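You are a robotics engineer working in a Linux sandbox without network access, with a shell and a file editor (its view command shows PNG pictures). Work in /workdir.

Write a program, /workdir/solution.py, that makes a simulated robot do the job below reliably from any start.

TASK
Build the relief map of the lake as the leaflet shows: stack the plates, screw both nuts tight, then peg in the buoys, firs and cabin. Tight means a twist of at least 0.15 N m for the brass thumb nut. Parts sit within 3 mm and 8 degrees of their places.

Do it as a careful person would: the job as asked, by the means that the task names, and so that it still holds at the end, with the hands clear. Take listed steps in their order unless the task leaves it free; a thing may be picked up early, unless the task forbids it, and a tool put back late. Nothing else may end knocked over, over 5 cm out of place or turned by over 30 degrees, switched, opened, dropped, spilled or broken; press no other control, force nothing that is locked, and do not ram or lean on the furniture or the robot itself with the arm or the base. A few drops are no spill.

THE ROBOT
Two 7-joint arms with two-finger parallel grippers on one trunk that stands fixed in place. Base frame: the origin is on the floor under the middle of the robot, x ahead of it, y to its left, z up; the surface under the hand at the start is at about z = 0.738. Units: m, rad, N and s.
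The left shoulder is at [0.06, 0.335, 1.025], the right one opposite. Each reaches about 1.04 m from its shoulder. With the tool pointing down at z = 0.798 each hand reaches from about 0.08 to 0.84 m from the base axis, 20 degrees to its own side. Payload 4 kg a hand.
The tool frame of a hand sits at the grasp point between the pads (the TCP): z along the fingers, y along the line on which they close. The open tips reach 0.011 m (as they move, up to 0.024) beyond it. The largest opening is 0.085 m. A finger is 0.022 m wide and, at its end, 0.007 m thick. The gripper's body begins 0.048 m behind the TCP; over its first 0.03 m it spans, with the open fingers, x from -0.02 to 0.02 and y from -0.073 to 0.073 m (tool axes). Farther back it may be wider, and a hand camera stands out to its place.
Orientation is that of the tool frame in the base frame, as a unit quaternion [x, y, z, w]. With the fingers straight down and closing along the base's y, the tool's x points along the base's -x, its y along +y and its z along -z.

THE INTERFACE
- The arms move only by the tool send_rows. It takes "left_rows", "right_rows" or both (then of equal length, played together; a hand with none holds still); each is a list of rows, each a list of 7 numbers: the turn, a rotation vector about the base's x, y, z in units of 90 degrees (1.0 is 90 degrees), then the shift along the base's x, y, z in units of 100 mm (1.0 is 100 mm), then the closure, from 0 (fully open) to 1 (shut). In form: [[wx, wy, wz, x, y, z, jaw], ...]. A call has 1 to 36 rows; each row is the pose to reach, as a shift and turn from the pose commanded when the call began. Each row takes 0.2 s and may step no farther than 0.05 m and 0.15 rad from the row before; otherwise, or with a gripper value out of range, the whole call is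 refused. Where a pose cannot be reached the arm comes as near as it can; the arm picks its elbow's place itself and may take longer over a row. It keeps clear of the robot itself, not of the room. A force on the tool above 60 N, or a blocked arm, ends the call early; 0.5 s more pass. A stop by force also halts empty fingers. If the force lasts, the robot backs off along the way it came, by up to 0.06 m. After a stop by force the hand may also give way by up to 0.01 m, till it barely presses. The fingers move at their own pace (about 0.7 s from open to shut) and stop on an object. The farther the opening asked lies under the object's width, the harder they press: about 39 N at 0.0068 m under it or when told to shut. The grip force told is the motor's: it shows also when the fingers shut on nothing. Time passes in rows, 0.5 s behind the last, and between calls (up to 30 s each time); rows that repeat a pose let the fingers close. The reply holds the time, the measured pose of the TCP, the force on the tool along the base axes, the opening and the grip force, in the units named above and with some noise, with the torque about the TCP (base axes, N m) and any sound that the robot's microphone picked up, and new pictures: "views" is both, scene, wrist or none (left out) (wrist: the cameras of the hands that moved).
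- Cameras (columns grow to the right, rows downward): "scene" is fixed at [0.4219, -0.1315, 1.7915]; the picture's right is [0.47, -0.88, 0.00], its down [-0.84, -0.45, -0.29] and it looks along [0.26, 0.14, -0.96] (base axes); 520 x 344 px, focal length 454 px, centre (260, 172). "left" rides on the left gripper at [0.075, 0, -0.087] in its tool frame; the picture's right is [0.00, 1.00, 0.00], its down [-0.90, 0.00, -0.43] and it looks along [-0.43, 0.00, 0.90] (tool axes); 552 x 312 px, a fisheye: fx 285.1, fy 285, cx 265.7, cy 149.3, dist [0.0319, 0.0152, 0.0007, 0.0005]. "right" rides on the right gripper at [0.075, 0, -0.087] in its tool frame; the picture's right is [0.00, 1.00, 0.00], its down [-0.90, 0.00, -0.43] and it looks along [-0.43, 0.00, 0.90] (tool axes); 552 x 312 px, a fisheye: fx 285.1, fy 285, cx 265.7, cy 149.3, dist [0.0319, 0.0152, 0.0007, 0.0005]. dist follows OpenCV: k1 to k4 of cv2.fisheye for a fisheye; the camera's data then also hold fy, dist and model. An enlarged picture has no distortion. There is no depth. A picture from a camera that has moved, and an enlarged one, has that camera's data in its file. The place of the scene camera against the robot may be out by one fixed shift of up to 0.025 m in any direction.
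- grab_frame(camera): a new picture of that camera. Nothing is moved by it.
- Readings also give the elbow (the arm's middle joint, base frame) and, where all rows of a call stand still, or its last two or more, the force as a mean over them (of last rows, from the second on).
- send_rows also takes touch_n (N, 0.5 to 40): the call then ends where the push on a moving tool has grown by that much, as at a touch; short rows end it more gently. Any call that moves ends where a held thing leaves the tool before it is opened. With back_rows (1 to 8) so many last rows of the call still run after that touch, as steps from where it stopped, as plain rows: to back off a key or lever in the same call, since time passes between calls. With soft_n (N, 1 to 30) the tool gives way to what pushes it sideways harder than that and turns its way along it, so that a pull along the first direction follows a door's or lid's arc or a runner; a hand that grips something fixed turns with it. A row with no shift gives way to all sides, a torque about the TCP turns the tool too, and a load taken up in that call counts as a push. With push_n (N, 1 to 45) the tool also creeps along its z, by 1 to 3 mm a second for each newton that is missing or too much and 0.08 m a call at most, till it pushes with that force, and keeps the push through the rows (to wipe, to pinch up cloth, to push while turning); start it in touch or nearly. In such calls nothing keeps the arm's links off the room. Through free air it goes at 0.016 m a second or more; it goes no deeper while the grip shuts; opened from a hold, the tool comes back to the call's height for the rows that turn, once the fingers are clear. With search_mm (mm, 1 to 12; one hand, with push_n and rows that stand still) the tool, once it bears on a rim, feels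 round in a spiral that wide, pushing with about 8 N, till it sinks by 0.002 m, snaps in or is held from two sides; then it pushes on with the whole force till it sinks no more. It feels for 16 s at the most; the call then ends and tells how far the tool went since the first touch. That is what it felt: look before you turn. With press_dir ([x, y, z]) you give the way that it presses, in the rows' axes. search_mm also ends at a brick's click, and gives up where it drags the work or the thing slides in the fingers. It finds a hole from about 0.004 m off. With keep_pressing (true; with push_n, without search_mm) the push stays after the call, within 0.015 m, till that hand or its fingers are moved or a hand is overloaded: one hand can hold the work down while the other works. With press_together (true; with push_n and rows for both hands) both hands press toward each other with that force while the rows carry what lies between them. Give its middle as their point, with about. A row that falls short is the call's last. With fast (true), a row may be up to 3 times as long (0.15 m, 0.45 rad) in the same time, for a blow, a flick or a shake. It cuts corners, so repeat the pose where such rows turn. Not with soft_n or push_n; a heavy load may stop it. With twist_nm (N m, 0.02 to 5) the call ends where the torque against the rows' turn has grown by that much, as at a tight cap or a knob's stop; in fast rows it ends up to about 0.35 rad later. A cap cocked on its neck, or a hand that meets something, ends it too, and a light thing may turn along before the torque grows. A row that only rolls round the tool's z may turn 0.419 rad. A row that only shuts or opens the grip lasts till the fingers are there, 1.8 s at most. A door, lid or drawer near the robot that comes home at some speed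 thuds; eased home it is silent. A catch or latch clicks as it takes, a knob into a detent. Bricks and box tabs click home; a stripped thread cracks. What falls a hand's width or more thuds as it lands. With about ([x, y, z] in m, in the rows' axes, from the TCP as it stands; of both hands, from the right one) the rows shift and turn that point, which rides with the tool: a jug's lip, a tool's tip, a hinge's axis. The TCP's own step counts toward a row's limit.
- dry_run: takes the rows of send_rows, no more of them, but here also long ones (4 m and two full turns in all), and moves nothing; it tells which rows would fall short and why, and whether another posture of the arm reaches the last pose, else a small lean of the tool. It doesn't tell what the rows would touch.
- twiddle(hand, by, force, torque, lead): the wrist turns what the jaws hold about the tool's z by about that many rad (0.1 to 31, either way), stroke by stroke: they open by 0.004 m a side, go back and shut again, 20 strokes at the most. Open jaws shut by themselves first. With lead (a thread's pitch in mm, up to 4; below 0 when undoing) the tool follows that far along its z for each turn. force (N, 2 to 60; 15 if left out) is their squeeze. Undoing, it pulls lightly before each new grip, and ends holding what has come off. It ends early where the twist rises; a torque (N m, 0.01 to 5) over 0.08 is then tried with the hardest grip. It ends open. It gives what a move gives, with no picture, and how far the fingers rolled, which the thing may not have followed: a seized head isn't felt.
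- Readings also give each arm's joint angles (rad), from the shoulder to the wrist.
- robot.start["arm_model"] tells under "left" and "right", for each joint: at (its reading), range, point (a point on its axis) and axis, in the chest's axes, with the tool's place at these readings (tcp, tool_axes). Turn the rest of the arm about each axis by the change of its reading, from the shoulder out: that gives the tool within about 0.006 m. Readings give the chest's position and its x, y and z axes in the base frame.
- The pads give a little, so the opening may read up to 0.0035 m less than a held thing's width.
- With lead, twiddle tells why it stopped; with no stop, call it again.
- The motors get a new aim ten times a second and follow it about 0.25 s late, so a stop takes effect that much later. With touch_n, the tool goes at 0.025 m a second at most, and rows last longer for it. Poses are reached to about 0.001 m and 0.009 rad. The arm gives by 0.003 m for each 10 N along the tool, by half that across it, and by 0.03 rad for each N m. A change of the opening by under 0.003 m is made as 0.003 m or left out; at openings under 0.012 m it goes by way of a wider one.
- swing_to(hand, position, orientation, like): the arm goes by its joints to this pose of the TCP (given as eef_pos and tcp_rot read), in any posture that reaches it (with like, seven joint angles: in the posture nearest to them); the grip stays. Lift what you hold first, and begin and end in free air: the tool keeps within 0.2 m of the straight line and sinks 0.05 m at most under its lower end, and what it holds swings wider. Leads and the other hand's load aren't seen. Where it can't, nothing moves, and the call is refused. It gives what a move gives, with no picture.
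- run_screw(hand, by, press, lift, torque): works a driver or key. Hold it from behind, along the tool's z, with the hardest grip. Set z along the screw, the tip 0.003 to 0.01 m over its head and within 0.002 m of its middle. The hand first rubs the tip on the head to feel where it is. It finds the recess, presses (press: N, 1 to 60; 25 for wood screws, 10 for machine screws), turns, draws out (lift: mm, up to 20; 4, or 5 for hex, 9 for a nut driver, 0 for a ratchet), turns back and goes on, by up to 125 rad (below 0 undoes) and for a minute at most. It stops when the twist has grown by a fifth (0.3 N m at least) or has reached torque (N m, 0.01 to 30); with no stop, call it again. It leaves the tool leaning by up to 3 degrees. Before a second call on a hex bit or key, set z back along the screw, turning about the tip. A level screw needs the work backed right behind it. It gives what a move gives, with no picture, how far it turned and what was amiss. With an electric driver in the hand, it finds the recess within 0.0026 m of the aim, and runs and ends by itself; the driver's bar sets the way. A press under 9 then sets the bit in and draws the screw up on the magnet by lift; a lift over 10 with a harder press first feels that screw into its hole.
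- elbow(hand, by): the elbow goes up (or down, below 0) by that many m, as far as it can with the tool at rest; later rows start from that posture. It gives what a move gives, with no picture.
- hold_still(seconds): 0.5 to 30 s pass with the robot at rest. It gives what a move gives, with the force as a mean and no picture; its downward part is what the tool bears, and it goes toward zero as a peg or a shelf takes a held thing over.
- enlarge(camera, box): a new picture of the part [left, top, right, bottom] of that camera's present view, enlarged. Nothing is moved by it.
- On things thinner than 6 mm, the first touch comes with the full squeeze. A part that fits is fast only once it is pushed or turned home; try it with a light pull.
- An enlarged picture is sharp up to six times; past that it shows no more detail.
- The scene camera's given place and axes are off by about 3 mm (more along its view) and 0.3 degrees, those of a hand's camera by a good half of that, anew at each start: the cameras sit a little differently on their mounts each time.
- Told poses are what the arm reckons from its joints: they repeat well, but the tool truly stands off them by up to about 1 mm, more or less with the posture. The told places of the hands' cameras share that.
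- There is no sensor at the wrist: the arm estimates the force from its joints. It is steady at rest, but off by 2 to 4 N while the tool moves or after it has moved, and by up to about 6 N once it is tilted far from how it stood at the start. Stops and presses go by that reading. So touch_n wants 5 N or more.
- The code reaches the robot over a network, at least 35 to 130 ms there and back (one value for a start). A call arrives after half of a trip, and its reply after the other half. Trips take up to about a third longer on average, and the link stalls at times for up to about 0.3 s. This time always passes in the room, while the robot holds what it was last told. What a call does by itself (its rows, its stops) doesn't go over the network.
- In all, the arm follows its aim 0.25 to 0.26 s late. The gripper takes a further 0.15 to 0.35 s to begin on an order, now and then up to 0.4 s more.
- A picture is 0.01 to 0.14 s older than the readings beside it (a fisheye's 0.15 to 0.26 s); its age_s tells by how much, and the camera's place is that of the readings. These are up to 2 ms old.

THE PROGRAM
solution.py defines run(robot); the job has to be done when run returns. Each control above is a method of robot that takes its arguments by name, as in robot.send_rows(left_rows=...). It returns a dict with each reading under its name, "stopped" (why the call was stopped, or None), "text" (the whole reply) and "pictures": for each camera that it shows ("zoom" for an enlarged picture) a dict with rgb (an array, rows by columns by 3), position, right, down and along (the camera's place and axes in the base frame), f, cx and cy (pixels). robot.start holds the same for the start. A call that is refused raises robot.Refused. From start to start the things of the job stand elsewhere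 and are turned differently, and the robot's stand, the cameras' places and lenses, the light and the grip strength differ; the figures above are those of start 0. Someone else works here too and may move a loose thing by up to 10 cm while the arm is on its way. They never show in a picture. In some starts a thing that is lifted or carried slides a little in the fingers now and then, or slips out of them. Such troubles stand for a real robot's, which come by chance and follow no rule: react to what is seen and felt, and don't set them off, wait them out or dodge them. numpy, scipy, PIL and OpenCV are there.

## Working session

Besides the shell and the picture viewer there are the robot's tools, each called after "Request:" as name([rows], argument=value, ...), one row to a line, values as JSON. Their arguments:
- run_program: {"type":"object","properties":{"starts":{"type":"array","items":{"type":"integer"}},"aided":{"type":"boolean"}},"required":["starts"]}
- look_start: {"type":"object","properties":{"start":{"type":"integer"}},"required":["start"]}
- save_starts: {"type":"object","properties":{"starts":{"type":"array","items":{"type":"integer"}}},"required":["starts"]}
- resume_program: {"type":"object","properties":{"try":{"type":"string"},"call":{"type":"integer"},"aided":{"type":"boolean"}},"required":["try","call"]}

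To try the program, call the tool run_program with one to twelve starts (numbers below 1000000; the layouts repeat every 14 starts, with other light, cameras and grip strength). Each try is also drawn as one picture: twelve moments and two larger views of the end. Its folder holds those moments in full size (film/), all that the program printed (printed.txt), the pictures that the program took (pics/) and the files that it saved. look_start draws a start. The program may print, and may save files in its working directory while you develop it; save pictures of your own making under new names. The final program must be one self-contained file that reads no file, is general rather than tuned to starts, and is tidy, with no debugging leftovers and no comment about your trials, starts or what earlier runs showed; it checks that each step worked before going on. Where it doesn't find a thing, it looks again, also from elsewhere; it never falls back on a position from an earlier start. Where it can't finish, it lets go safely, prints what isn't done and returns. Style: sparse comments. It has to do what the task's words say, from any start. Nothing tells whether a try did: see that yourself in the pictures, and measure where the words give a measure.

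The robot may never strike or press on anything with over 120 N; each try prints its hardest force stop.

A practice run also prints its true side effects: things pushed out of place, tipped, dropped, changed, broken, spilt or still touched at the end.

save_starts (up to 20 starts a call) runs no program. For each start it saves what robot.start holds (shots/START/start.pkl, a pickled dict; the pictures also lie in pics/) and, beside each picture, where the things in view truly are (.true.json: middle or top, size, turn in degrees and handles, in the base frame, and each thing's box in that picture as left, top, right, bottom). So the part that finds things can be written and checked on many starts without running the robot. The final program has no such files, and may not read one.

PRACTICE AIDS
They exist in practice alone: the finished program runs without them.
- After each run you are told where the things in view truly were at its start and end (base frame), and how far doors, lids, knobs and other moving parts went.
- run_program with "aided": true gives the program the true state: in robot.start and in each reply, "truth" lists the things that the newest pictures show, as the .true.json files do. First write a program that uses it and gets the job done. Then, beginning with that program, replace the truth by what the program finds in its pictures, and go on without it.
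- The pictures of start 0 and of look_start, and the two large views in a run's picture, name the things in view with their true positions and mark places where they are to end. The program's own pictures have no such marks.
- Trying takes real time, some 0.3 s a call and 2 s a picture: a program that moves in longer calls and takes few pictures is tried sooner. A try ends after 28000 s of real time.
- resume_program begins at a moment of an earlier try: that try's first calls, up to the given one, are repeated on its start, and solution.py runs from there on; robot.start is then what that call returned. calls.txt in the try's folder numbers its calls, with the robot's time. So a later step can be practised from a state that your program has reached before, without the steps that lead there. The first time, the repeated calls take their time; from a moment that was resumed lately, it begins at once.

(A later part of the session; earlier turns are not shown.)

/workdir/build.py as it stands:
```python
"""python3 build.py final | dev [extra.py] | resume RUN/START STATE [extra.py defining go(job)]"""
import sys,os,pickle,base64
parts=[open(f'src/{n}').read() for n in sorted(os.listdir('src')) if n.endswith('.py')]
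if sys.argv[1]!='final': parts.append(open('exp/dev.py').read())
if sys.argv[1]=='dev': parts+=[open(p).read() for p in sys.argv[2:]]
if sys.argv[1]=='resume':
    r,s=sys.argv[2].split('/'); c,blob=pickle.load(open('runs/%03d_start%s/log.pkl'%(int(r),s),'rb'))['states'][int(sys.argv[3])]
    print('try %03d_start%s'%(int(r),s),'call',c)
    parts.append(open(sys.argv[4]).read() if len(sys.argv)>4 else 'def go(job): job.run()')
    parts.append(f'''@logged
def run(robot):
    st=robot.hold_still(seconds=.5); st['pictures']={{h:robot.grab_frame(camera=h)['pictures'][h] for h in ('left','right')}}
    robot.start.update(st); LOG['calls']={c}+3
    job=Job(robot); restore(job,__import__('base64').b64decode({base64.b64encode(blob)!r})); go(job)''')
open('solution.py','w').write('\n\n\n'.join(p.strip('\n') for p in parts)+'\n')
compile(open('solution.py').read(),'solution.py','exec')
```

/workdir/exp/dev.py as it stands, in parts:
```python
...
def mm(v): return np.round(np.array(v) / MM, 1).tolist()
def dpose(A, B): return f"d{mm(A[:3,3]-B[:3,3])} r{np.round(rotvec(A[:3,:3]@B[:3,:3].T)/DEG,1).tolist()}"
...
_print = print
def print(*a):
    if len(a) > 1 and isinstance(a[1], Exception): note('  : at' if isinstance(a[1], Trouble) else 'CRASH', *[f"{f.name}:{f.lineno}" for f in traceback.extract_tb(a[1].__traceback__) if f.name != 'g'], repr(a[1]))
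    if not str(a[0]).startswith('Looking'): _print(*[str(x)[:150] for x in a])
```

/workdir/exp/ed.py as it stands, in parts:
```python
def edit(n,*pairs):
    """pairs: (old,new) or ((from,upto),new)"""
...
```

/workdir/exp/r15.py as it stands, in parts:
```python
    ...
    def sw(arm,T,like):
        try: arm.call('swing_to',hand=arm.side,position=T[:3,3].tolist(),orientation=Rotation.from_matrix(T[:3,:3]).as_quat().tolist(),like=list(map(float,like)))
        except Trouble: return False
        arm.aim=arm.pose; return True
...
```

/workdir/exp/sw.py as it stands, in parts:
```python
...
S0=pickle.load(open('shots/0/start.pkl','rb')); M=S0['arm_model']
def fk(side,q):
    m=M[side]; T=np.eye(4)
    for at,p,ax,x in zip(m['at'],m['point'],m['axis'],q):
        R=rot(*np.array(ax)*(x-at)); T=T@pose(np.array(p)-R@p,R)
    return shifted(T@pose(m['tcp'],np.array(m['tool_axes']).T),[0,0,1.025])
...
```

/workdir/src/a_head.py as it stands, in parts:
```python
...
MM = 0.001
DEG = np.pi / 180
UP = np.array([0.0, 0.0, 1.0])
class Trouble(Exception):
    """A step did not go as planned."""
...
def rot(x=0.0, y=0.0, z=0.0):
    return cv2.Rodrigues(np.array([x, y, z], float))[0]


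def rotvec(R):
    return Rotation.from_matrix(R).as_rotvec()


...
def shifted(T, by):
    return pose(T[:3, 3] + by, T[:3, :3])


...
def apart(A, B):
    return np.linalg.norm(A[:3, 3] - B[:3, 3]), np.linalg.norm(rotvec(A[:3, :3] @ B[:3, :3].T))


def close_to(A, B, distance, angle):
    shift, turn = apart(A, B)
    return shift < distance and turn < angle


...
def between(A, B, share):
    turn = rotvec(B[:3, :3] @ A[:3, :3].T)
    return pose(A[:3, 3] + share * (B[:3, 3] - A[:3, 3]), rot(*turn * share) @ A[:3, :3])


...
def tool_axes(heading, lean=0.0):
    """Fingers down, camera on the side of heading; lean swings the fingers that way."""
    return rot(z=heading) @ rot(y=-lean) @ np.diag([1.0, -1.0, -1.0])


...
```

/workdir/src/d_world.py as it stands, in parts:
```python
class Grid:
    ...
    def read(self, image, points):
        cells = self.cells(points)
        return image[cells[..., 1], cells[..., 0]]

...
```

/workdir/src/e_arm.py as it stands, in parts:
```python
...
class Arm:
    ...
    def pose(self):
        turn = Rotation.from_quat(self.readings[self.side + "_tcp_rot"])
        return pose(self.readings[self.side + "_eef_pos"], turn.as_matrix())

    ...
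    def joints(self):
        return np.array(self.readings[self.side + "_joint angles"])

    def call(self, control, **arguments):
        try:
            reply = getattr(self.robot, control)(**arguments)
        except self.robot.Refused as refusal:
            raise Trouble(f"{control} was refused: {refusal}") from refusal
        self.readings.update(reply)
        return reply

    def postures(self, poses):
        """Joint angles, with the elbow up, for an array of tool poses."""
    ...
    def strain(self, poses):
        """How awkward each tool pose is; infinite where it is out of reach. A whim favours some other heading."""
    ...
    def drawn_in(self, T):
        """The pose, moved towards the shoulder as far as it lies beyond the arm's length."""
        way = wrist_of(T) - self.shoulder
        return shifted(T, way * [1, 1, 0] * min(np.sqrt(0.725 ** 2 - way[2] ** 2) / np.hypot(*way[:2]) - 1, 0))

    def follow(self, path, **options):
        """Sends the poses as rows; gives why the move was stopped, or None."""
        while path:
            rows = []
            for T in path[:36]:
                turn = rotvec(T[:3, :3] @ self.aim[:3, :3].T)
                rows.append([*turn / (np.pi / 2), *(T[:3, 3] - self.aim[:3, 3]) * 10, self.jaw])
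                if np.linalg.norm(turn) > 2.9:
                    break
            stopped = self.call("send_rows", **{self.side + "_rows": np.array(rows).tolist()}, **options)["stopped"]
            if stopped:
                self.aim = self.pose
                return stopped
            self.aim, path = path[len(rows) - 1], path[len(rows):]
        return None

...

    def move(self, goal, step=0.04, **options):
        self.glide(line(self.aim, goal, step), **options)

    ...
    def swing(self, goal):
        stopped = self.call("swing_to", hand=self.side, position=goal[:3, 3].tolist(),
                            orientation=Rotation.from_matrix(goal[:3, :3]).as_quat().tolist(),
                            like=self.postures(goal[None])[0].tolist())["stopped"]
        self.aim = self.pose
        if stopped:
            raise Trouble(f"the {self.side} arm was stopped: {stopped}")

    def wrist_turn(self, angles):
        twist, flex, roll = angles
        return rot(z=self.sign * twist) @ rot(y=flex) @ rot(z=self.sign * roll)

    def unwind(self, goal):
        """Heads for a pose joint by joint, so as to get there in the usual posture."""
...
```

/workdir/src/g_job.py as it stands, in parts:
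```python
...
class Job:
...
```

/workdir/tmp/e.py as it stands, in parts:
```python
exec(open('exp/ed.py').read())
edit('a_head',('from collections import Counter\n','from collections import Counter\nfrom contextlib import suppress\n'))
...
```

```bash
cd /workdir && cat > tmp/a.py <<'E'
__name__='x'
exec(open('exp/sw.py').read())
for side,s in (('left',1),('right',-1)):
    W=lambda a: rot(z=s*a[0])@rot(y=a[1])@rot(z=s*a[2])
    q=np.array([.3,.9,-.9,1.3,-1.8,-.9,2.3]); q2=q+[0,0,0,0,.5,.3,-.7]
    print(np.linalg.norm(rotvec((fk(side,q)[:3,:3]@W(q[4:]).T@W(q2[4:])).T@fk(side,q2)[:3,:3])))
E
python3 tmp/a.py; awk '{n=substr($1,2)+0} n>=26 && n<=52' runs/036_start3/notes.txt | grep -E "\. [lr] |JOINTS|TROUBLE" | sed 's/F \[[^]]*\] T \[[^]]*\]//' | cut -c1-150 | head -60
```

```text
0.8965162478989124
0.8966393579404857
#26   . l elbow {'by': 0.3} t 65.4 [669.4, -194.6, 940.3]  w 85.3 0.1 
#26   . JOINTS [1.2, 1.2, 1.3, 0.9, 2.0, -1.1, -3.1] [0.4, 0.2, 1.3, 0.1, 1.7, -1.9, -2.5]
#27   . l rows22  t 70.3 [525.6, 118.6, 939.8]  w 85.3 0.0 
#27   . JOINTS [1.1, 1.1, 1.4, 1.1, 2.5, -1.7, -2.6] [0.5, 0.3, 1.4, 0.0, 2.2, -3.2, -2.5]
#28   . l elbow {'by': 0.3} t 72.4 [525.9, 118.8, 939.3]  w 85.3 0.1 
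#28   . JOINTS [0.9, 0.9, 0.7, 1.1, 3.0, -1.5, -2.9] [0.3, 0.1, 0.7, 0.0, 2.7, -3.1, -2.8]
#29   . l rows22  t 77.3 [339.5, 291.5, 1185.5]  w 85.3 0.0 
#29   . JOINTS [0.8, 1.8, 2.6, 1.4, 3.1, -1.9, -0.7] [0.3, 1.0, 2.6, 0.0, 2.4, -4.5, -1.1]
#30   . l elbow {'by': 0.3} t 78.2 [339.6, 291.5, 1185.7]  w 85.3 0.1 
#30   . JOINTS [0.8, 1.8, 2.6, 1.4, 3.1, -1.9, -0.7] [0.3, 1.0, 2.6, 0.0, 2.4, -4.5, -1.1]
#31   . l rows22  t 79.7 [300.2, 250.7, 1174.1]  w 85.3 0.0 
#31   . JOINTS [0.6, 1.9, 3.0, 1.4, 3.1, -2.0, -0.4] [0.1, 1.1, 3.0, 0.0, 2.8, -4.6, -0.4]
#32   . l elbow {'by': 0.3} t 80.6 [300.4, 250.8, 1174.2]  w 85.3 0.0 
#32   . JOINTS [0.6, 1.9, 3.0, 1.4, 3.1, -2.0, -0.4] [0.1, 1.1, 3.0, 0.0, 2.8, -4.6, -0.4]
#33   . l rows22  t 81.3 [298.9, 250.5, 1173.4]  w 85.3 0.0 
#33   . JOINTS [0.6, 1.9, 3.0, 1.4, 3.1, -2.0, -0.4] [0.1, 1.1, 3.0, 0.0, 2.8, -4.6, -0.4]
#34   . l elbow {'by': 0.3} t 82.2 [298.9, 250.6, 1173.6]  w 85.3 0.0 
#34   . JOINTS [0.6, 1.9, 3.0, 1.4, 3.1, -2.0, -0.4] [0.1, 1.1, 3.0, 0.0, 2.8, -4.6, -0.4]
#35   . l rows22  t 82.9 [297.1, 249.1, 1173.1]  w 85.3 0.2 
#35   . JOINTS [0.6, 1.9, 3.0, 1.4, 3.1, -2.1, -0.3] [0.1, 1.1, 3.0, 0.0, 2.8, -4.6, -0.3]
#36   . l elbow {'by': 0.3} t 83.7 [297.1, 249.1, 1173.1]  w 85.3 0.1 
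#36   . JOINTS [0.6, 1.9, 3.0, 1.4, 3.1, -2.1, -0.3] [0.1, 1.1, 3.0, 0.0, 2.8, -4.6, -0.3]
#37   . l rows22  t 84.5 [295.4, 249.3, 1171.4]  w 85.3 0.1 
#37   . JOINTS [0.6, 1.9, 3.0, 1.4, 3.1, -2.0, -0.3] [0.1, 1.1, 3.0, 0.0, 2.8, -4.6, -0.3]
#38   . l elbow {'by': 0.3} t 85.3 [295.5, 249.4, 1171.4]  w 85.3 0.1 
#38   . JOINTS [0.6, 1.9, 3.0, 1.4, 3.1, -2.0, -0.3] [0.1, 1.1, 3.0, 0.0, 2.8, -4.6, -0.3]
#39   . l rows22  t 86.0 [295.2, 250.4, 1170.5]  w 85.3 0.2 
#39   . JOINTS [0.6, 1.9, 3.0, 1.4, 3.1, -2.0, -0.3] [0.1, 1.1, 3.0, 0.0, 2.8, -4.6, -0.3]
#40   . l elbow {'by': 0.3} t 86.9 [295.2, 250.3, 1170.6]  w 85.3 0.0 
#40   . JOINTS [0.6, 1.9, 3.0, 1.4, 3.1, -2.0, -0.3] [0.1, 1.1, 3.0, 0.0, 2.8, -4.6, -0.3]
#41   . l rows22  t 87.6 [295.2, 251.4, 1170.5]  w 85.3 0.1 
#41   . JOINTS [0.6, 1.9, 3.1, 1.4, 3.1, -2.0, -0.3] [0.1, 1.1, 3.1, 0.0, 2.8, -4.6, -0.3]
#42   . l elbow {'by': 0.3} t 88.5 [295.2, 251.3, 1170.4]  w 85.3 0.1 
#42   . JOINTS [0.6, 1.9, 3.1, 1.4, 3.1, -2.0, -0.3] [0.1, 1.1, 3.1, 0.0, 2.8, -4.6, -0.3]
#43   . l rows22  t 89.2 [295.2, 251.0, 1169.5]  w 85.3 0.0 
#43   . JOINTS [0.6, 1.9, 3.1, 1.4, 3.1, -2.0, -0.3] [0.1, 1.1, 3.1, 0.0, 2.8, -4.6, -0.3]
#44   . l elbow {'by': 0.3} t 90.0 [295.3, 251.2, 1170.0]  w 85.3 0.1 
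#44   . JOINTS [0.6, 1.9, 3.1, 1.4, 3.1, -2.0, -0.3] [0.1, 1.1, 3.1, 0.0, 2.8, -4.6, -0.3]
#45   . l rows22  t 90.8 [295.0, 252.2, 1169.0]  w 85.3 0.1 
#45   . JOINTS [0.6, 1.9, 3.1, 1.4, 3.1, -2.0, -0.3] [0.1, 1.1, 3.1, 0.0, 2.8, -4.6, -0.3]
#46   . l rows23  t 91.7 [300.5, 257.3, 1168.9]  w 85.3 0.1 
#46   . JOINTS [0.6, 1.9, 3.0, 1.4, 3.1, -2.0, -0.4] [0.1, 1.1, 3.0, 0.0, 2.8, -4.6, -0.4]
#46 TROUBLE the left hand did not arrive: out of reach
#47   . l swing_to  t 96.4 [440.4, 49.1, 939.9]  w 85.3 0.2 
#47   . JOINTS [1.2, 0.9, 1.6, 2.1, 1.7, -1.6, -1.0] [0.9, 0.5, 1.6, 0.0, 2.6, -2.3, -2.8]
#48   . l elbow {'by': 0.3} t 99.3 [440.8, 49.5, 940.1]  w 85.3 0.1 
#48   . JOINTS [0.7, 0.4, 0.5, 2.0, 2.0, -0.8, -1.2] [0.4, 0.0, 0.5, 0.0, 3.0, -1.5, -3.0]
#49   . l rows22  t 104.2 [397.1, -42.9, 939.4]  w 85.3 0.1 
#49   . JOINTS [0.8, 0.7, 0.6, 1.5, 2.2, -1.5, -2.6] [0.3, 0.0, 0.6, 0.0, 2.9, -2.8, -2.9]
#50   . l elbow {'by': 0.3} t 105.8 [397.3, -42.9, 939.7]  w 85.3 0.0 
#50   . JOINTS [0.6, 0.7, 0.2, 1.5, 2.3, -1.3, -2.8] [0.1, -0.0, 0.2, 0.0, 3.0, -2.6, -3.1]
#51   . l rows22  t 110.4 [278.6, 70.1, 1003.7]  w 85.3 0.0 
#51   . JOINTS [0.2, 1.0, -0.7, 1.2, 3.0, -2.0, -3.1] [-0.3, 0.1, -0.7, -0.0, 3.4, -4.2, -3.6]
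#52   . l elbow {'by': 0.3} t 111.2 [278.3, 70.1, 1003.5]  w 85.3 0.0 
#52   . JOINTS [0.2, 1.0, -0.7, 1.2, 3.0, -2.0, -3.1] [-0.3, 0.1, -0.7, -0.0, 3.4, -4.2, -3.6]
```

```bash
cd /workdir && sed -i 's/rot(z=self.sign \* twist) @ rot(y=flex)/rot(z=self.sign * twist) @ rot(y=-flex)/' src/e_arm.py && sed -i 's/rot(y=a\[1\])/rot(y=-a[1])/' tmp/a.py && python3 tmp/a.py && cat > exp/unw.py <<'E'
__name__='x'
exec(open('exp/sw.py').read())
LIM=np.array(M['left']['range'])
class Sim:
    Refused=KeyError
    def __init__(s,side,q): s.side,s.q,s.start,s.low,s.far=side,np.array(q,float),S0,9,0; s.cmd=fk(side,s.q)
    def err(s,T,q): A=fk(s.side,q); return np.r_[T[:3,3]-A[:3,3],.3*rotvec(T[:3,:3]@A[:3,:3].T)]
    def jac(s): A=fk(s.side,s.q); return np.array([-s.err(A,s.q+1e-5*e)/1e-5 for e in np.eye(7)]).T
    def ik(s,T):
        for _ in range(3):
            J=s.jac(); s.q=np.clip(s.q+J.T@np.linalg.solve(J@J.T+1e-4*np.eye(6),s.err(T,s.q)),*LIM.T)
        p=fk(s.side,s.q)[:3,3]; s.low=min(s.low,p[2]); s.far=max(s.far,p[0])
    def reply(s):
        T=fk(s.side,s.q); return {'stopped':None,s.side+'_eef_pos':T[:3,3],s.side+'_tcp_rot':Rotation.from_matrix(T[:3,:3]).as_quat(),s.side+'_joint angles':s.q}
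    def send_rows(s,**k):
        prev=s.cmd
        for r in np.array(k[s.side+'_rows']):
            T=pose(s.cmd[:3,3]+r[3:6]/10,rot(*r[:3]*np.pi/2)@s.cmd[:3,:3]); d,a=apart(prev,T); assert d<.05 and a<.15,(d,a); s.ik(T); prev=T
        s.cmd=T; return s.reply()
    def elbow(s,**k):
        T=s.cmd=fk(s.side,s.q)
        for _ in range(8):
            n=np.linalg.svd(s.jac())[2][-1]; q=s.q-.15*n*np.sign(n[2]*s.q[2])
            if abs(s.q[2])<.1 or (q<LIM[:,0]).any() or (q>LIM[:,1]).any(): break
            s.q=q; s.ik(T)
        return s.reply()
Q=[[0.0,0.4,0.3,2.1,1.8,-0.6,-0.9],[1.2,1.3,1.6,0.9,1.7,-1.2,-3.0],[1.2,1.0,1.6,2.1,1.6,-1.7,-0.9],[0.3,0.9,-0.9,1.3,-1.8,-0.9,2.3],
   [-0.7,1.5,-2.0,1.8,-1.7,-1.5,3.0],[0.3,1.2,-1.6,1.6,-1.5,-1.7,1.3],[1.8,1.0,1.1,2.4,-3.0,1.0,1.9]]
def one(k):
    rng=np.random.default_rng(k); side=['left','right'][k%2]; sim=Sim(side,Q[k%7]); arm=Arm(sim,side,{**S0,**sim.reply()}); z=arm.pose[2,3]
    while True:
        h,l=rng.uniform(-130,130),rng.choice([-45,-20,0,20,30,45,60])
        G=pose((rng.uniform(.35,.85),rng.uniform(-.2,.45)*arm.sign,.8),tool_axes(h*DEG,l*DEG))
        if arm.strain(G[None])[0]<1: G=arm.drawn_in(shifted(G,.15*UP)); break
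    try: arm.unwind(G); arm.move(G); r='%.1f'%abs(arm.joints-arm.postures(G[None])).max()
    except (Trouble,AssertionError) as t: r=f'FAIL {t} {arm.joints.round(1)} {arm.postures(G[None]).round(1)}'
    return f'{k%7} h{h:.0f}l{l} sink{min(z,.95)-sim.low:.2f} x{sim.far:.2f} {r}'
import multiprocessing as mp
for k in range(28): print(one(k),end=' | ')
E
time python3 exp/unw.py
```

```text
6.541366701607682e-05
9.868176859472356e-05
0 h60l30 sink0.00 x0.96 0.1 | 1 h-49l60 sink0.00 x0.70 0.0 | 2 h-116l20 sink0.00 x1.03 0.0 | 3 h-108l-20 sink0.00 x1.03 0.0 | 4 h28l20 sink0.00 x0.70 0.0 | 5 h-118l-45 sink0.00 x1.05 0.1 | 6 h10l20 sink0.00 x0.72 0.1 | 0 h33l30 sink0.00 x0.91 0.2 | 1 h-45l-20 sink0.00 x0.86 0.1 | 2 h96l60 sink0.00 x0.96 0.0 | 3 h3l-20 sink0.00 x0.83 0.0 | 4 h3l60 sink0.00 x0.68 0.1 | 5 h-65l60 sink0.00 x0.53 0.0 | 6 h82l60 sink0.00 x0.45 0.1 | 0 h86l30 sink0.00 x0.80 0.0 | 1 h50l30 sink0.00 x0.67 0.3 | 2 h51l-45 sink0.00 x0.87 0.1 | 3 h-74l-20 sink0.00 x0.88 0.3 | 4 h61l20 sink0.00 x1.03 0.0 | 5 h-21l0 sink0.00 x0.78 0.0 | 6 h-57l-20 sink0.00 x0.77 0.0 | 0 h34l30 sink0.00 x0.95 0.1 | 1 h88l-45 sink0.00 x0.95 0.1 | 2 h50l0 sink0.00 x0.66 0.1 | 3 h-44l45 sink0.00 x0.75 0.0 | 4 h-88l45 sink0.00 x0.70 0.1 | 5 h81l-20 sink0.00 x0.62 0.1 | 6 h51l-20 sink0.00 x0.77 0.0 | 
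real	0m15.283s
user	0m15.407s
sys	0m0.048s
```

```bash
cd /workdir && python3 build.py dev exp/r15.py; grep -h -E "\. [lr] .*stop" runs/036_start[04]/notes.txt | sed 's/ T \[[^]]*\]//' | cut -c1-230 | head
```

```text
#46   . r rows28  t 94.4 [489.5, -96.0, 758.8] F [0.0, 0.5, 0.3] w 85.7 0.1 stopped in row 17 (right hand): the force on the tool passed its limit at 93 N (the readings are from after the stop); the commanded pose is now the measu
#68   . r rows24  t 131.1 [491.1, -266.9, 759.2] F [-3.8, -3.5, 18.9] w 84.0 0.0 stopped in row 16 (right hand): the force on the tool passed its limit at 90 N (the readings are from after the stop); the commanded pose is now the 
#90   . r rows22  t 177.4 [293.0, -455.1, 1014.9] F [-0.3, 1.0, -2.2] w 85.3 0.0 stopped in row 4 (right hand): the arm was blocked (upper arm on something outside); the commanded pose is now the measured one
#133   . l rows22  t 306.5 [551.7, 571.0, 1036.4] F [0.1, -0.2, -1.6] w 0.0 35.0 stopped in row 13 (left hand): the held thing left the tool; the commanded pose is now the measured one
#155   . l rows25  t 345.5 [451.3, 114.9, 757.9] F [-2.8, 0.5, 2.6] w 0.0 35.5 stopped in row 17 (left hand): the force on the tool passed its limit at 69 N (the readings are from after the stop); the commanded pose is now the mea
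#156   . l swing_to  t 349.6 [444.4, 117.6, 758.1] F [1.6, 0.9, 4.1] w 0.0 35.3 stopped (left hand): the force on the tool passed its limit at 66 N (the readings are from after the stop); the commanded pose is now the measured one
#177   . l rows20  t 379.1 [524.3, 237.8, 766.0] F [-2.6, -0.7, -5.5] w 0.0 35.2 stopped in row 13 (left hand): the force on the tool passed its limit at 92 N (the readings are from after the stop); the commanded pose is now the m
```

Request:
run_program(starts=[0,1,3,4])

```text
start 0: the program ran to its end; ended at 320 s after 113 calls; force stops 0; side effects: relief fir7 is still touched; picture: runs/037_start0/film.png
truly, at the start (base frame, m): purple contour plate middle [0.766, 0.263, 0.741], turned -93.0 degrees; blue contour plate middle [0.593, -0.233, 0.741], turned -89.0 degrees; teal contour plate middle [0.529, 0.28, 0.741], turned -78.0 degrees; green contour plate middle [0.766, -0.238, 0.741], turned -91.0 degrees; red buoy peg middle [0.827, 0.2, 0.763], turned 18.0 degrees; red buoy peg middle [0.534, -0.228, 0.763], turned 159.0 degrees; yellow buoy peg middle [0.741, -0.25, 0.755], turned -12.0 degrees; yellow buoy peg middle [0.587, -0.306, 0.763], turned 55.0 degrees; white buoy peg middle [0.646, 0.104, 0.755], turned 138.0 degrees; white buoy peg middle [0.608, 0.026, 0.743], turned -106.0 degrees; little fir middle [0.57, 0.324, 0.765], turned -88.0 degrees; little fir middle [0.499, -0.107, 0.757], turned -160.0 degrees; little fir middle [0.674, -0.106, 0.757], turned -1.0 degrees; little cabin middle [0.459, -0.152, 0.751], turned 30.0 degrees; brass thumb nut middle [0.712, -0.397, 0.744], turned -166.0 degrees; brass thumb nut middle [0.642, -0.39, 0.744], turned 160.0 degrees
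truly, at the end (base frame, m): purple contour plate middle [0.766, 0.263, 0.741], turned -93.0 degrees; blue contour plate middle [0.593, -0.233, 0.741], turned -89.0 degrees; teal contour plate middle [0.529, 0.28, 0.741], turned -78.0 degrees; green contour plate middle [0.766, -0.238, 0.741], turned -91.0 degrees; red buoy peg middle [0.827, 0.2, 0.763], turned 18.0 degrees; red buoy peg middle [0.534, -0.228, 0.763], turned 159.0 degrees; yellow buoy peg middle [0.741, -0.25, 0.755], turned -12.0 degrees; yellow buoy peg middle [0.587, -0.306, 0.763], turned 55.0 degrees; white buoy peg middle [0.646, 0.104, 0.755], turned 138.0 degrees; white buoy peg middle [0.608, 0.026, 0.743], turned -106.0 degrees; little fir middle [0.57, 0.324, 0.765], turned -88.0 degrees; little fir middle [0.387, -0.065, 0.934], turned 176.0 degrees; little fir middle [0.674, -0.106, 0.757], turned -1.0 degrees; little cabin middle [0.459, -0.152, 0.751], turned 30.0 degrees; brass thumb nut middle [0.712, -0.397, 0.744], turned -166.0 degrees; brass thumb nut middle [0.642, -0.39, 0.744], turned 160.0 degrees
right 3>h-123l-45:5:0.3 5>h-71l0:9:0.3 0>h-57l60:6:0.2 6?
fir h-34l30True h-17l45True h5l0True 3False>h-56l30:3:0.1 4False>h-124l-45:3:0.1 2False>h-69l0:2:0.1 0.0155

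start 1: the program ran to its end; ended at 315 s after 109 calls; force stops 0; side effects: relief red0 is still touched; picture: runs/037_start1/film.png
truly, at the start (base frame, m): purple contour plate middle [0.773, 0.362, 0.746], turned -94.0 degrees; blue contour plate middle [0.455, -0.16, 0.746], turned 17.0 degrees; teal contour plate middle [0.536, 0.373, 0.746], turned -102.0 degrees; green contour plate middle [0.766, -0.132, 0.746], turned -79.0 degrees; red buoy peg middle [0.827, 0.122, 0.759], turned -87.0 degrees; red buoy peg middle [0.537, 0.364, 0.748], turned -177.0 degrees; yellow buoy peg middle [0.631, 0.316, 0.748], turned -95.0 degrees; yellow buoy peg middle [0.831, -0.205, 0.767], turned -88.0 degrees; white buoy peg middle [0.573, 0.243, 0.748], turned 161.0 degrees; white buoy peg middle [0.581, 0.303, 0.767], turned -172.0 degrees; little fir middle [0.623, 0.109, 0.761], turned -56.0 degrees; little fir middle [0.621, -0.097, 0.761], turned -121.0 degrees; little fir middle [0.633, -0.034, 0.761], turned 80.0 degrees; little cabin middle [0.516, -0.143, 0.763], turned -106.0 degrees; brass thumb nut middle [0.674, -0.325, 0.749], turned -103.0 degrees; brass thumb nut middle [0.617, -0.295, 0.749], turned -115.0 degrees
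truly, at the end (base frame, m): purple contour plate middle [0.773, 0.362, 0.746], turned -94.0 degrees; blue contour plate middle [0.455, -0.16, 0.746], turned 17.0 degrees; teal contour plate middle [0.536, 0.373, 0.746], turned -102.0 degrees; green contour plate middle [0.766, -0.132, 0.746], turned -79.0 degrees; red buoy peg middle [0.448, 0.199, 0.939], turned -177.0 degrees; red buoy peg middle [0.537, 0.364, 0.748], turned -177.0 degrees; yellow buoy peg middle [0.631, 0.316, 0.748], turned -95.0 degrees; yellow buoy peg middle [0.831, -0.205, 0.767], turned -88.0 degrees; white buoy peg middle [0.573, 0.243, 0.748], turned 161.0 degrees; white buoy peg middle [0.581, 0.303, 0.767], turned -172.0 degrees; little fir middle [0.623, 0.109, 0.761], turned -56.0 degrees; little fir middle [0.621, -0.097, 0.761], turned -121.0 degrees; little fir middle [0.633, -0.034, 0.761], turned 80.0 degrees; little cabin middle [0.516, -0.143, 0.763], turned -106.0 degrees; brass thumb nut middle [0.674, -0.325, 0.749], turned -103.0 degrees; brass thumb nut middle [0.617, -0.295, 0.749], turned -115.0 degrees
right 5>h-6l60:2:0.4 2>h89l20:5:0.4 0>h-50l60:4:0.1 1>h118l60:5:0.1
red h-115l-20True h-99l60True h64l0False 1False>h-99l-20:4:0.2 4False>h-83l-20:3:0.3 0False>h-95l-45:2:0.1 0.012

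start 3: the program ran to its end; ended at 319 s after 110 calls; force stops 0; side effects: relief red0 is still touched; picture: runs/037_start3/film.png
truly, at the start (base frame, m): purple contour plate middle [0.803, 0.321, 0.742], turned -110.0 degrees; blue contour plate middle [0.529, -0.215, 0.742], turned -90.0 degrees; teal contour plate middle [0.612, 0.286, 0.742], turned -93.0 degrees; green contour plate middle [0.739, -0.197, 0.742], turned -96.0 degrees; red buoy peg middle [0.46, -0.202, 0.763], turned -173.0 degrees; red buoy peg middle [0.628, -0.133, 0.755], turned -177.0 degrees; yellow buoy peg middle [0.607, 0.267, 0.755], turned 115.0 degrees; yellow buoy peg middle [0.747, 0.316, 0.763], turned 170.0 degrees; white buoy peg middle [0.707, -0.1, 0.763], turned 83.0 degrees; white buoy peg middle [0.712, 0.273, 0.763], turned 126.0 degrees; little fir middle [0.44, 0.207, 0.757], turned 7.0 degrees; little fir middle [0.488, 0.091, 0.757], turned 61.0 degrees; little fir middle [0.475, 0.138, 0.757], turned -10.0 degrees; little cabin middle [0.445, -0.045, 0.751], turned 41.0 degrees; brass thumb nut middle [0.69, -0.385, 0.745], turned 129.0 degrees; brass thumb nut middle [0.57, -0.35, 0.745], turned 92.0 degrees
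truly, at the end (base frame, m): purple contour plate middle [0.803, 0.321, 0.742], turned -110.0 degrees; blue contour plate middle [0.529, -0.215, 0.742], turned -90.0 degrees; teal contour plate middle [0.612, 0.286, 0.742], turned -93.0 degrees; green contour plate middle [0.739, -0.197, 0.742], turned -96.0 degrees; red buoy peg middle [0.404, -0.423, 0.935], turned -153.0 degrees; red buoy peg middle [0.628, -0.133, 0.755], turned -177.0 degrees; yellow buoy peg middle [0.607, 0.267, 0.755], turned 115.0 degrees; yellow buoy peg middle [0.747, 0.316, 0.763], turned 170.0 degrees; white buoy peg middle [0.707, -0.1, 0.763], turned 83.0 degrees; white buoy peg middle [0.712, 0.273, 0.763], turned 126.0 degrees; little fir middle [0.44, 0.207, 0.757], turned 7.0 degrees; little fir middle [0.488, 0.091, 0.757], turned 61.0 degrees; little fir middle [0.475, 0.138, 0.757], turned -10.0 degrees; little cabin middle [0.445, -0.045, 0.751], turned 41.0 degrees; brass thumb nut middle [0.69, -0.385, 0.745], turned 129.0 degrees; brass thumb nut middle [0.57, -0.35, 0.745], turned 92.0 degrees
left 1>h17l45:2:0.1 2>h11l60:2:0.0 0>h-103l60:8:0.1 3>h-64l0:6:0.1
red h28l30True h73l-45True h-130l45True 3False>h-39l0:2:0.1 1False>h-91l45:3:0.1 0False>h35l-20:3:0.3 0.0119

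start 4: the program ran to its end; ended at 367 s after 149 calls; force stops 0; side effects: relief red0 is still touched; picture: runs/037_start4/film.png
truly, at the start (base frame, m): purple contour plate middle [0.734, 0.444, 0.738], turned -84.0 degrees; blue contour plate middle [0.473, -0.063, 0.738], turned -126.0 degrees; teal contour plate middle [0.505, 0.508, 0.738], turned -44.0 degrees; green contour plate middle [0.732, -0.077, 0.738], turned -81.0 degrees; red buoy peg middle [0.754, 0.373, 0.759], turned -109.0 degrees; red buoy peg middle [0.794, 0.394, 0.759], turned -23.0 degrees; yellow buoy peg middle [0.463, 0.453, 0.759], turned -94.0 degrees; yellow buoy peg middle [0.485, 0.139, 0.751], turned -176.0 degrees; white buoy peg middle [0.431, 0.079, 0.751], turned -151.0 degrees; white buoy peg middle [0.535, 0.418, 0.759], turned -172.0 degrees; little fir middle [0.458, -0.103, 0.761], turned -32.0 degrees; little fir middle [0.766, 0.074, 0.753], turned -93.0 degrees; little fir middle [0.655, -0.215, 0.753], turned -158.0 degrees; little cabin middle [0.425, 0.236, 0.747], turned 149.0 degrees; brass thumb nut middle [0.823, -0.227, 0.741], turned 133.0 degrees; brass thumb nut middle [0.754, -0.225, 0.741], turned 91.0 degrees
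truly, at the end (base frame, m): purple contour plate middle [0.734, 0.444, 0.738], turned -84.0 degrees; blue contour plate middle [0.473, -0.063, 0.738], turned -126.0 degrees; teal contour plate middle [0.505, 0.508, 0.738], turned -44.0 degrees; green contour plate middle [0.732, -0.077, 0.738], turned -81.0 degrees; red buoy peg middle [0.423, 0.1, 0.938], turned -163.0 degrees; red buoy peg middle [0.794, 0.394, 0.759], turned -23.0 degrees; yellow buoy peg middle [0.463, 0.453, 0.759], turned -94.0 degrees; yellow buoy peg middle [0.485, 0.139, 0.751], turned -176.0 degrees; white buoy peg middle [0.431, 0.079, 0.751], turned -151.0 degrees; white buoy peg middle [0.535, 0.418, 0.759], turned -172.0 degrees; little fir middle [0.458, -0.103, 0.761], turned -32.0 degrees; little fir middle [0.655, -0.215, 0.753], turned -158.0 degrees; little cabin middle [0.425, 0.236, 0.747], turned 149.0 degrees; brass thumb nut middle [0.823, -0.227, 0.741], turned 133.0 degrees; brass thumb nut middle [0.754, -0.225, 0.741], turned 91.0 degrees; peg board middle [0.562, 0.203, 0.741], turned -85.0 degrees
left 1>h-90l60:4:0.1 6? 3>h-96l-20:4:0.3 0>h-75l45:3:0.3
red h-25l60True h-91l30True h47l60True 1False>h-45l-20:4:0.2 2False>h-109l30:2:0.0 5False>h-62l-45:9:0.3 0.0121
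```

```bash
cd /workdir && cat > tmp/b.py <<'E'
import glob,re,collections
for d in sorted(glob.glob('runs/02[67]_start*')+glob.glob('runs/034_start*')):
    step='';C=collections.Counter();mx={}
    for t in open(d+'/notes.txt'):
        m=re.match(r'#(\d+) (STACK|SCREW|PEG)',t)
        if m: step=m[2][:2]+m[1]
        if 'JOINTS' in t:
            q,dq=[eval(s) for s in re.findall(r'\[.*?\]',t)]
            if abs(dq[5])>1.0 and q[5]*(q[5]-dq[5])<0: C[step]+=1; mx[step]=max(mx.get(step,0),abs(q[6]),abs(q[4]))
    print(d[-2:],' '.join(f'{k}:{v}/{mx[k]}' for k,v in C.items()),end=' | ')
E
python3 tmp/b.py
```

```text
51  | 54  | 55 SC689:7/3.1 | 56  | 57  | 59  | 60  | 61 PE1158:14/2.8 PE1203:1/2.8 | 62 SC186:7/3.1 | 63 PE1140:27/2.9 PE1198:1/2.8 | 64  | 65 SC269:4/2.8 | 66 SC554:19/3.1 PE983:11/2.9 | 67 SC407:13/3.1 PE891:23/3.0 PE1120:16/2.8 PE1492:6/1.9 | 68  | 69 SC534:7/3.1 | 70  | 71 PE833:20/2.9 | 72 SC244:11/2.8 | 73  | 74 PE1125:7/2.6 | 75 SC617:4/2.6 | 76 SC218:7/3.1 PE1125:16/3.1 | 77 PE890:2/2.4 PE970:6/2.8 PE1155:19/3.1 PE1199:6/2.9 | 78 SC518:4/2.3 PE1304:7/3.1 | 79  | 80 PE1139:6/2.9 PE1254:13/3.1 PE1280:12/2.9 PE1306:1/2.8 | 81 PE1170:3/3.1 PE1401:16/2.7 PE1456:33/3.1 | 82 PE805:6/2.1 | 83 SC380:4/2.8 SC464:10/3.1 SC522:4/1.1 | 
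```

```bash
cd /workdir && cat > exp/r16.py <<'E'
@logged
def run(robot):
    job=Job(robot); L,arm=job.arms
    for a in sorted(job.arms,key=lambda a:a.sign*a.pose[1,3]): a.swing(pose((0.47,0.46*a.sign,1.03),tool_axes(0)))
    H=pose((0.66,-0.335,1.03),tool_axes(0))
    def rows(rs,show=False):
        r=arm.call('send_rows',right_rows=rs); t=r['text']
        _print(r['time'],mm(arm.pose[:3,3]),r['stopped'],t[:t.find('time:')][:330] if show else '')
    for n,d,sync in ((8,.3,0),(8,.3,1),(4,.17,0),(4,.17,1)):
        arm.swing(H); out=[[0,0,0,d*k,0,0,0] for k in range(1,n+1)]
        _print('--',n,d,sync,'' if sync else robot.dry_run(right_rows=out)['text'][:130])
        rows(out,not sync)
        if sync: r=arm.call('elbow',hand='right',by=.3); _print(r['text'][:r['text'].find('time:')][:150],r['stopped'])
        rows([[0,0,0,-.25*min(k,4),0,0,0] for k in range(1,7)])
E
python3 build.py dev exp/r16.py
```

```text
(no output)
```

Request:
run_program(starts=[0])

```text
start 0: the program ran to its end; ended at 48 s after 18 calls; force stops 0; side effects: none; picture: runs/038_start0/film.png
truly, at the start (base frame, m): purple contour plate middle [0.766, 0.263, 0.741], turned -93.0 degrees; blue contour plate middle [0.593, -0.233, 0.741], turned -89.0 degrees; teal contour plate middle [0.529, 0.28, 0.741], turned -78.0 degrees; green contour plate middle [0.766, -0.238, 0.741], turned -91.0 degrees; red buoy peg middle [0.827, 0.2, 0.763], turned 18.0 degrees; red buoy peg middle [0.534, -0.228, 0.763], turned 159.0 degrees; yellow buoy peg middle [0.741, -0.25, 0.755], turned -12.0 degrees; yellow buoy peg middle [0.587, -0.306, 0.763], turned 55.0 degrees; white buoy peg middle [0.646, 0.104, 0.755], turned 138.0 degrees; white buoy peg middle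 [0.608, 0.026, 0.743], turned -106.0 degrees; little fir middle [0.57, 0.324, 0.765], turned -88.0 degrees; little fir middle [0.499, -0.107, 0.757], turned -160.0 degrees; little fir middle [0.674, -0.106, 0.757], turned -1.0 degrees; little cabin middle [0.459, -0.152, 0.751], turned 30.0 degrees; brass thumb nut middle [0.712, -0.397, 0.744], turned -166.0 degrees; brass thumb nut middle [0.642, -0.39, 0.744], turned 160.0 degrees
truly, at the end (base frame, m): purple contour plate middle [0.766, 0.263, 0.741], turned -93.0 degrees; blue contour plate middle [0.593, -0.233, 0.741], turned -89.0 degrees; teal contour plate middle [0.529, 0.28, 0.741], turned -78.0 degrees; green contour plate middle [0.766, -0.238, 0.741], turned -91.0 degrees; red buoy peg middle [0.827, 0.2, 0.763], turned 18.0 degrees; red buoy peg middle [0.534, -0.228, 0.763], turned 159.0 degrees; yellow buoy peg middle [0.741, -0.25, 0.755], turned -12.0 degrees; yellow buoy peg middle [0.587, -0.306, 0.763], turned 55.0 degrees; white buoy peg middle [0.646, 0.104, 0.755], turned 138.0 degrees; white buoy peg middle [0.608, 0.026, 0.743], turned -106.0 degrees; little fir middle [0.57, 0.324, 0.765], turned -88.0 degrees; little fir middle [0.499, -0.107, 0.757], turned -160.0 degrees; little fir middle [0.674, -0.106, 0.757], turned -1.0 degrees; little cabin middle [0.459, -0.152, 0.751], turned 30.0 degrees; brass thumb nut middle [0.712, -0.397, 0.744], turned -166.0 degrees; brass thumb nut middle [0.642, -0.39, 0.744], turned 160.0 degrees
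-- 8 0.3 0 right hand would fall short: row 3, 4, 5, 6, 7, 8 (row 3: joint 4 at its end (1 is at the shoulder); short by 0.025 m and 0.0 rad;
20.4 [724.7, -334.8, 1029.9] None 
22.6 [624.4, -334.7, 1029.9] None 
-- 8 0.3 1 
25.6 [724.5, -335.0, 1029.7] None 
 None
28.7 [624.8, -335.2, 1029.8] None 
-- 4 0.17 0 every row is in reach
34.5 [725.7, -334.9, 1029.1] None 
36.5 [627.8, -335.2, 1029.7] None 
-- 4 0.17 1 
45.4 [726.4, -334.2, 1029.3] None 
 None
48.4 [627.8, -335.4, 1029.9] None
```

```bash
cd /workdir && python3 - <<'E'
exec(open('exp/ed.py').read())
edit('e_arm',(('''    def follow(self''','''    def move(self'''),'''    def rows(self, path):
        rows = [[*rotvec(T[:3, :3] @ self.aim[:3, :3].T) / (np.pi / 2), *(T - self.aim)[:3, 3] * 10, self.jaw] for T in path]
        return {self.side + "_rows": np.array(rows).tolist()}

    def can_follow(self, path):
        return "fall short" not in self.call("dry_run", **self.rows(path[::-1 - len(path) // 36][::-1]))["text"]

    def follow(self, path, **options):
        """Sends the poses as rows; gives why the move ended early, or None."""
        while path:
            leg = list(itertools.takewhile(lambda T: apart(self.aim, T)[1] < 3, path[:36]))
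            stopped = self.call("send_rows", **self.rows(leg), **options)["stopped"]
            if stopped or not close_to(self.pose, leg[-1], 7 * MM, 4 * DEG):
                self.aim = self.pose
                return stopped or "out of reach"
            self.aim, path = leg[-1], path[len(leg):]
        return None

    def glide(self, path, **options):
        """A move through free air, which has to end at its last pose."""
        stopped = self.follow(path + path[-1:] * 3, **options)
        if stopped or not close_to(self.pose, self.aim, 3 * MM, 1.5 * DEG):
            self.aim = self.pose
            raise Trouble(f"the {self.side} hand did not arrive: {stopped or 'something holds it back'}")
        # The readings scatter round the commanded pose.
        self.aim = between(self.aim, self.pose, 0.2)

'''))
E
cat exp/ed.py; sed -n 80,150p src/e_arm.py; grep -n "def apart" -A10 src/a_head.py; for c in 27/68:76 27/69:37 27/73:163 34/80:216 26/61:822; do r=${c%%/*}; s=${c#*/}; s=${s%%:*}; n=${c##*:}; grep -E "^#($((n-1))|$n|$((n+1))|$((n+2))|$((n+3))) .*\. [lr] " runs/0${r}_start$s/notes.txt | grep -v "4[56][0-9]\.., 10[23]" | cut -c1-140; done
```

```text
def edit(n,*pairs):
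    """pairs: (old,new) or ((from,upto),new)"""
    p=f'/workdir/src/{n}.py'; s=open(p).read()
    for a,b in pairs:
        if isinstance(a,tuple): i=s.index(a[0]); j=s.index(a[1],i); s=s[:i]+b+s[j:]
        else:
            assert s.count(a)==1,(n,a,s.count(a)); s=s.replace(a,b)
    open(p,'w').write(s)
        swing, _, _, bend, twist, flex, roll = self.postures(poses).T
        within = ((bend > 0.36) & (bend < 2.42) & (abs(flex) < 1.93) & (abs(roll) < 2.7) & (abs(swing) < 1.1)
                  & (self.sign * wrist_of(poses)[:, 1] > -0.2) & (self.sign * poses[:, 1, 3] > -0.22))
        straight_wrist = np.maximum(0.35 - abs(flex), 0) * (1 + 2 * abs(twist))
        rolled = 0.08 * roll ** 2 + self.whim * (1 + np.cos(2 * roll + 40 * self.whim))
        return np.where(within, 2 * np.maximum(0.75 - bend, 0) + rolled + straight_wrist, np.inf)

    def drawn_in(self, T):
        """The pose, moved towards the shoulder as far as it lies beyond the arm's length."""
        way = wrist_of(T) - self.shoulder
        return shifted(T, way * [1, 1, 0] * min(np.sqrt(0.725 ** 2 - way[2] ** 2) / np.hypot(*way[:2]) - 1, 0))

    def rows(self, path):
        rows = [[*rotvec(T[:3, :3] @ self.aim[:3, :3].T) / (np.pi / 2), *(T - self.aim)[:3, 3] * 10, self.jaw] for T in path]
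        return {self.side + "_rows": np.array(rows).tolist()}

    def can_follow(self, path):
        return "fall short" not in self.call("dry_run", **self.rows(path[::-1 - len(path) // 36][::-1]))["text"]

    def follow(self, path, **options):
        """Sends the poses as rows; gives why the move ended early, or None."""
        while path:
            leg = list(itertools.takewhile(lambda T: apart(self.aim, T)[1] < 3, path[:36]))
            stopped = self.call("send_rows", **self.rows(leg), **options)["stopped"]
            if stopped or not close_to(self.pose, leg[-1], 7 * MM, 4 * DEG):
                self.aim = self.pose
                return stopped or "out of reach"
            self.aim, path = leg[-1], path[len(leg):]
        return None

    def glide(self, path, **options):
        """A move through free air, which has to end at its last pose."""
        stopped = self.follow(path + path[-1:] * 3, **options)
        if stopped or not close_to(self.pose, self.aim, 3 * MM, 1.5 * DEG):
            self.aim = self.pose
            raise Trouble(f"the {self.side} hand did not arrive: {stopped or 'something holds it back'}")
        # The readings scatter round the commanded pose.
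        self.aim = between(self.aim, self.pose, 0.2)

    def move(self, goal, step=0.04, **options):
        self.glide(line(self.aim, goal, step), **options)

    def press(self, goal, step, force):
        """A slow move that may end at a touch; gives how far above the goal it ended."""
        self.follow(line(self.aim, goal, step) + [goal], touch_n=force)
        return self.pose[2, 3] - goal[2, 3]

    def lift(self, height):
        """Goes up as far as the arm allows."""
        goal = self.drawn_in(shifted(self.aim, height * UP))
        stopped = self.follow(line(self.aim, goal, 0.02) + [goal])
        if stopped:
            raise Trouble(f"the {self.side} arm was stopped: {stopped}")

    def roll(self, angle, torque):
        """Rolls what is between the open fingers clockwise; tells whether it withstood the torque."""
        stopped = self.call("twiddle", hand=self.side, by=angle, force=60, torque=torque)["stopped"]
        self.aim = self.pose
        return "torque asked" in (stopped or "")

    def swing(self, goal):
        stopped = self.call("swing_to", hand=self.side, position=goal[:3, 3].tolist(),
                            orientation=Rotation.from_matrix(goal[:3, :3]).as_quat().tolist(),
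                            like=self.postures(goal[None])[0].tolist())["stopped"]
        self.aim = self.pose
        if stopped:
            raise Trouble(f"the {self.side} arm was stopped: {stopped}")

    def wrist_turn(self, angles):
        twist, flex, roll = angles
        return rot(z=self.sign * twist) @ rot(y=-flex) @ rot(z=self.sign * roll)
57:def apart(A, B):
58-    return np.linalg.norm(A[:3, 3] - B[:3, 3]), np.linalg.norm(rotvec(A[:3, :3] @ B[:3, :3].T))
59-
60-
61-def close_to(A, B, distance, angle):
62-    shift, turn = apart(A, B)
63-    return shift < distance and turn < angle
64-
65-
66-def nearest(poses, T):
67-    return np.argmin([apart(other, T)[1] for other in poses])
#75   . l rows10  t 154.4 [733.0, 382.2, 825.0] F [0.4, 1.2, -0.5] T [-0.29, 0.15, -0.06] w 60.5 0.0 
#76   . l rows19 {'touch_n': 12} t 158.8 [733.2, 381.9, 768.6] F [-1.5, -0.3, 4.1] T [0.18, 0.14, 0.09] w 60.9 1.4 
#77   . l rows2  t 160.4 [733.6, 382.2, 768.5] F [-0.1, -0.6, -1.0] T [0.08, -0.05, -0.03] w 66.4 0.0 
#78   . l rows7  t 162.4 [733.5, 382.0, 822.6] F [-0.2, 0.7, -1.2] T [-0.11, 0.11, -0.01] w 66.4 0.1 
#36   . l rows7  t 75.7 [724.0, 285.6, 823.6] F [-1.8, -0.2, -0.9] T [0.01, -0.41, -0.04] w 60.5 0.0 
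#37   . l rows18 {'touch_n': 12} t 79.9 [725.2, 285.2, 768.4] F [-1.2, -0.8, 4.6] T [-0.19, -0.41, 0.1] w 60.8 1.0 
#38   . l rows2  t 81.8 [725.2, 285.4, 768.6] F [-1.4, -0.8, -0.2] T [-0.17, -0.38, 0.04] w 65.3 0.0 
#39   . l rows7  t 83.9 [724.0, 285.2, 823.0] F [-2.5, -0.2, -0.9] T [-0.16, -0.5, -0.09] w 65.3 0.1 
#162   . l rows7  t 315.3 [359.7, -170.1, 831.8] F [0.4, 0.2, 0.6] T [-0.02, -0.07, -0.13] w 48.4 0.1 
#163   . l rows19 {'touch_n': 12} t 319.7 [359.6, -171.2, 775.9] F [0.2, 0.7, 7.1] T [-0.09, 0.16, 0.13] w 48.8 1.3 
#164   . l rows2  t 321.3 [359.5, -171.2, 776.2] F [0.3, -0.1, 1.5] T [0.08, 0.23, 0.04] w 54.4 0.0 
#165   . l rows7  t 323.3 [359.2, -169.6, 830.5] F [-0.2, 1.1, 0.6] T [-0.06, 0.0, -0.24] w 54.4 0.1 
#215   . r rows8  t 401.5 [766.7, -224.5, 834.9] F [1.5, 2.6, 0.2] T [-0.59, 0.16, -0.05] w 21.6 0.0 
#216   . r rows19 {'touch_n': 12} t 406.0 [767.2, -224.6, 779.6] F [1.0, 1.4, 9.6] T [-0.39, 0.42, -0.02] w 21.6 0.4 
#218   . r rows2  t 408.6 [766.9, -224.7, 779.5] F [2.9, 1.7, 1.7] T [-0.34, 0.36, -0.01] w 26.8 0.1 
#219   . r rows7  t 410.5 [766.3, -225.0, 833.6] F [1.0, -0.2, 0.6] T [-0.07, 0.14, -0.11] w 26.8 0.0 
#821   . r rows9  t 1979.3 [523.4, 175.0, 835.2] F [0.6, 1.8, -0.7] T [-0.29, 0.17, 0.03] w 19.6 0.2 
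#822   . r rows17 {'touch_n': 12} t 1983.3 [523.6, 175.4, 785.8] F [-1.8, 0.6, 9.7] T [-0.51, 0.29, -0.04] w 19.6 0.5 
#824   . r rows2  t 1985.8 [523.4, 175.2, 785.7] F [1.0, 2.6, -0.1] T [-0.29, 0.29, 0.03] w 24.5 0.2 
#825   . r rows7  t 1987.8 [523.1, 175.5, 834.9] F [0.7, 2.6, -1.3] T [-0.44, 0.15, -0.05] w 24.5 0.1 
```

```bash
cd /workdir && cat > exp/r16.py <<'E'
@logged
def run(robot):
    job=Job(robot); L,arm=job.arms
    for a in sorted(job.arms,key=lambda a:a.sign*a.pose[1,3]): a.swing(pose((0.47,0.46*a.sign,1.03),tool_axes(0)))
    H=pose((0.66,-0.335,1.03),tool_axes(0))
    def rows(rs):
        A=arm.pose; r=arm.call('send_rows',right_rows=rs)
        _print(dpose(arm.pose,A),{k:str(v)[:200] for k,v in r.items() if k not in robot.start})
    arm.swing(H); rows([[0,0,0,.3*k,0,0,0] for k in range(1,9)])
    rows([[0,0,.12*k/1.5708,-.4*k,0,0,0] for k in range(1,7)])
E
python3 build.py dev exp/r16.py
```

```text
(no output)
```

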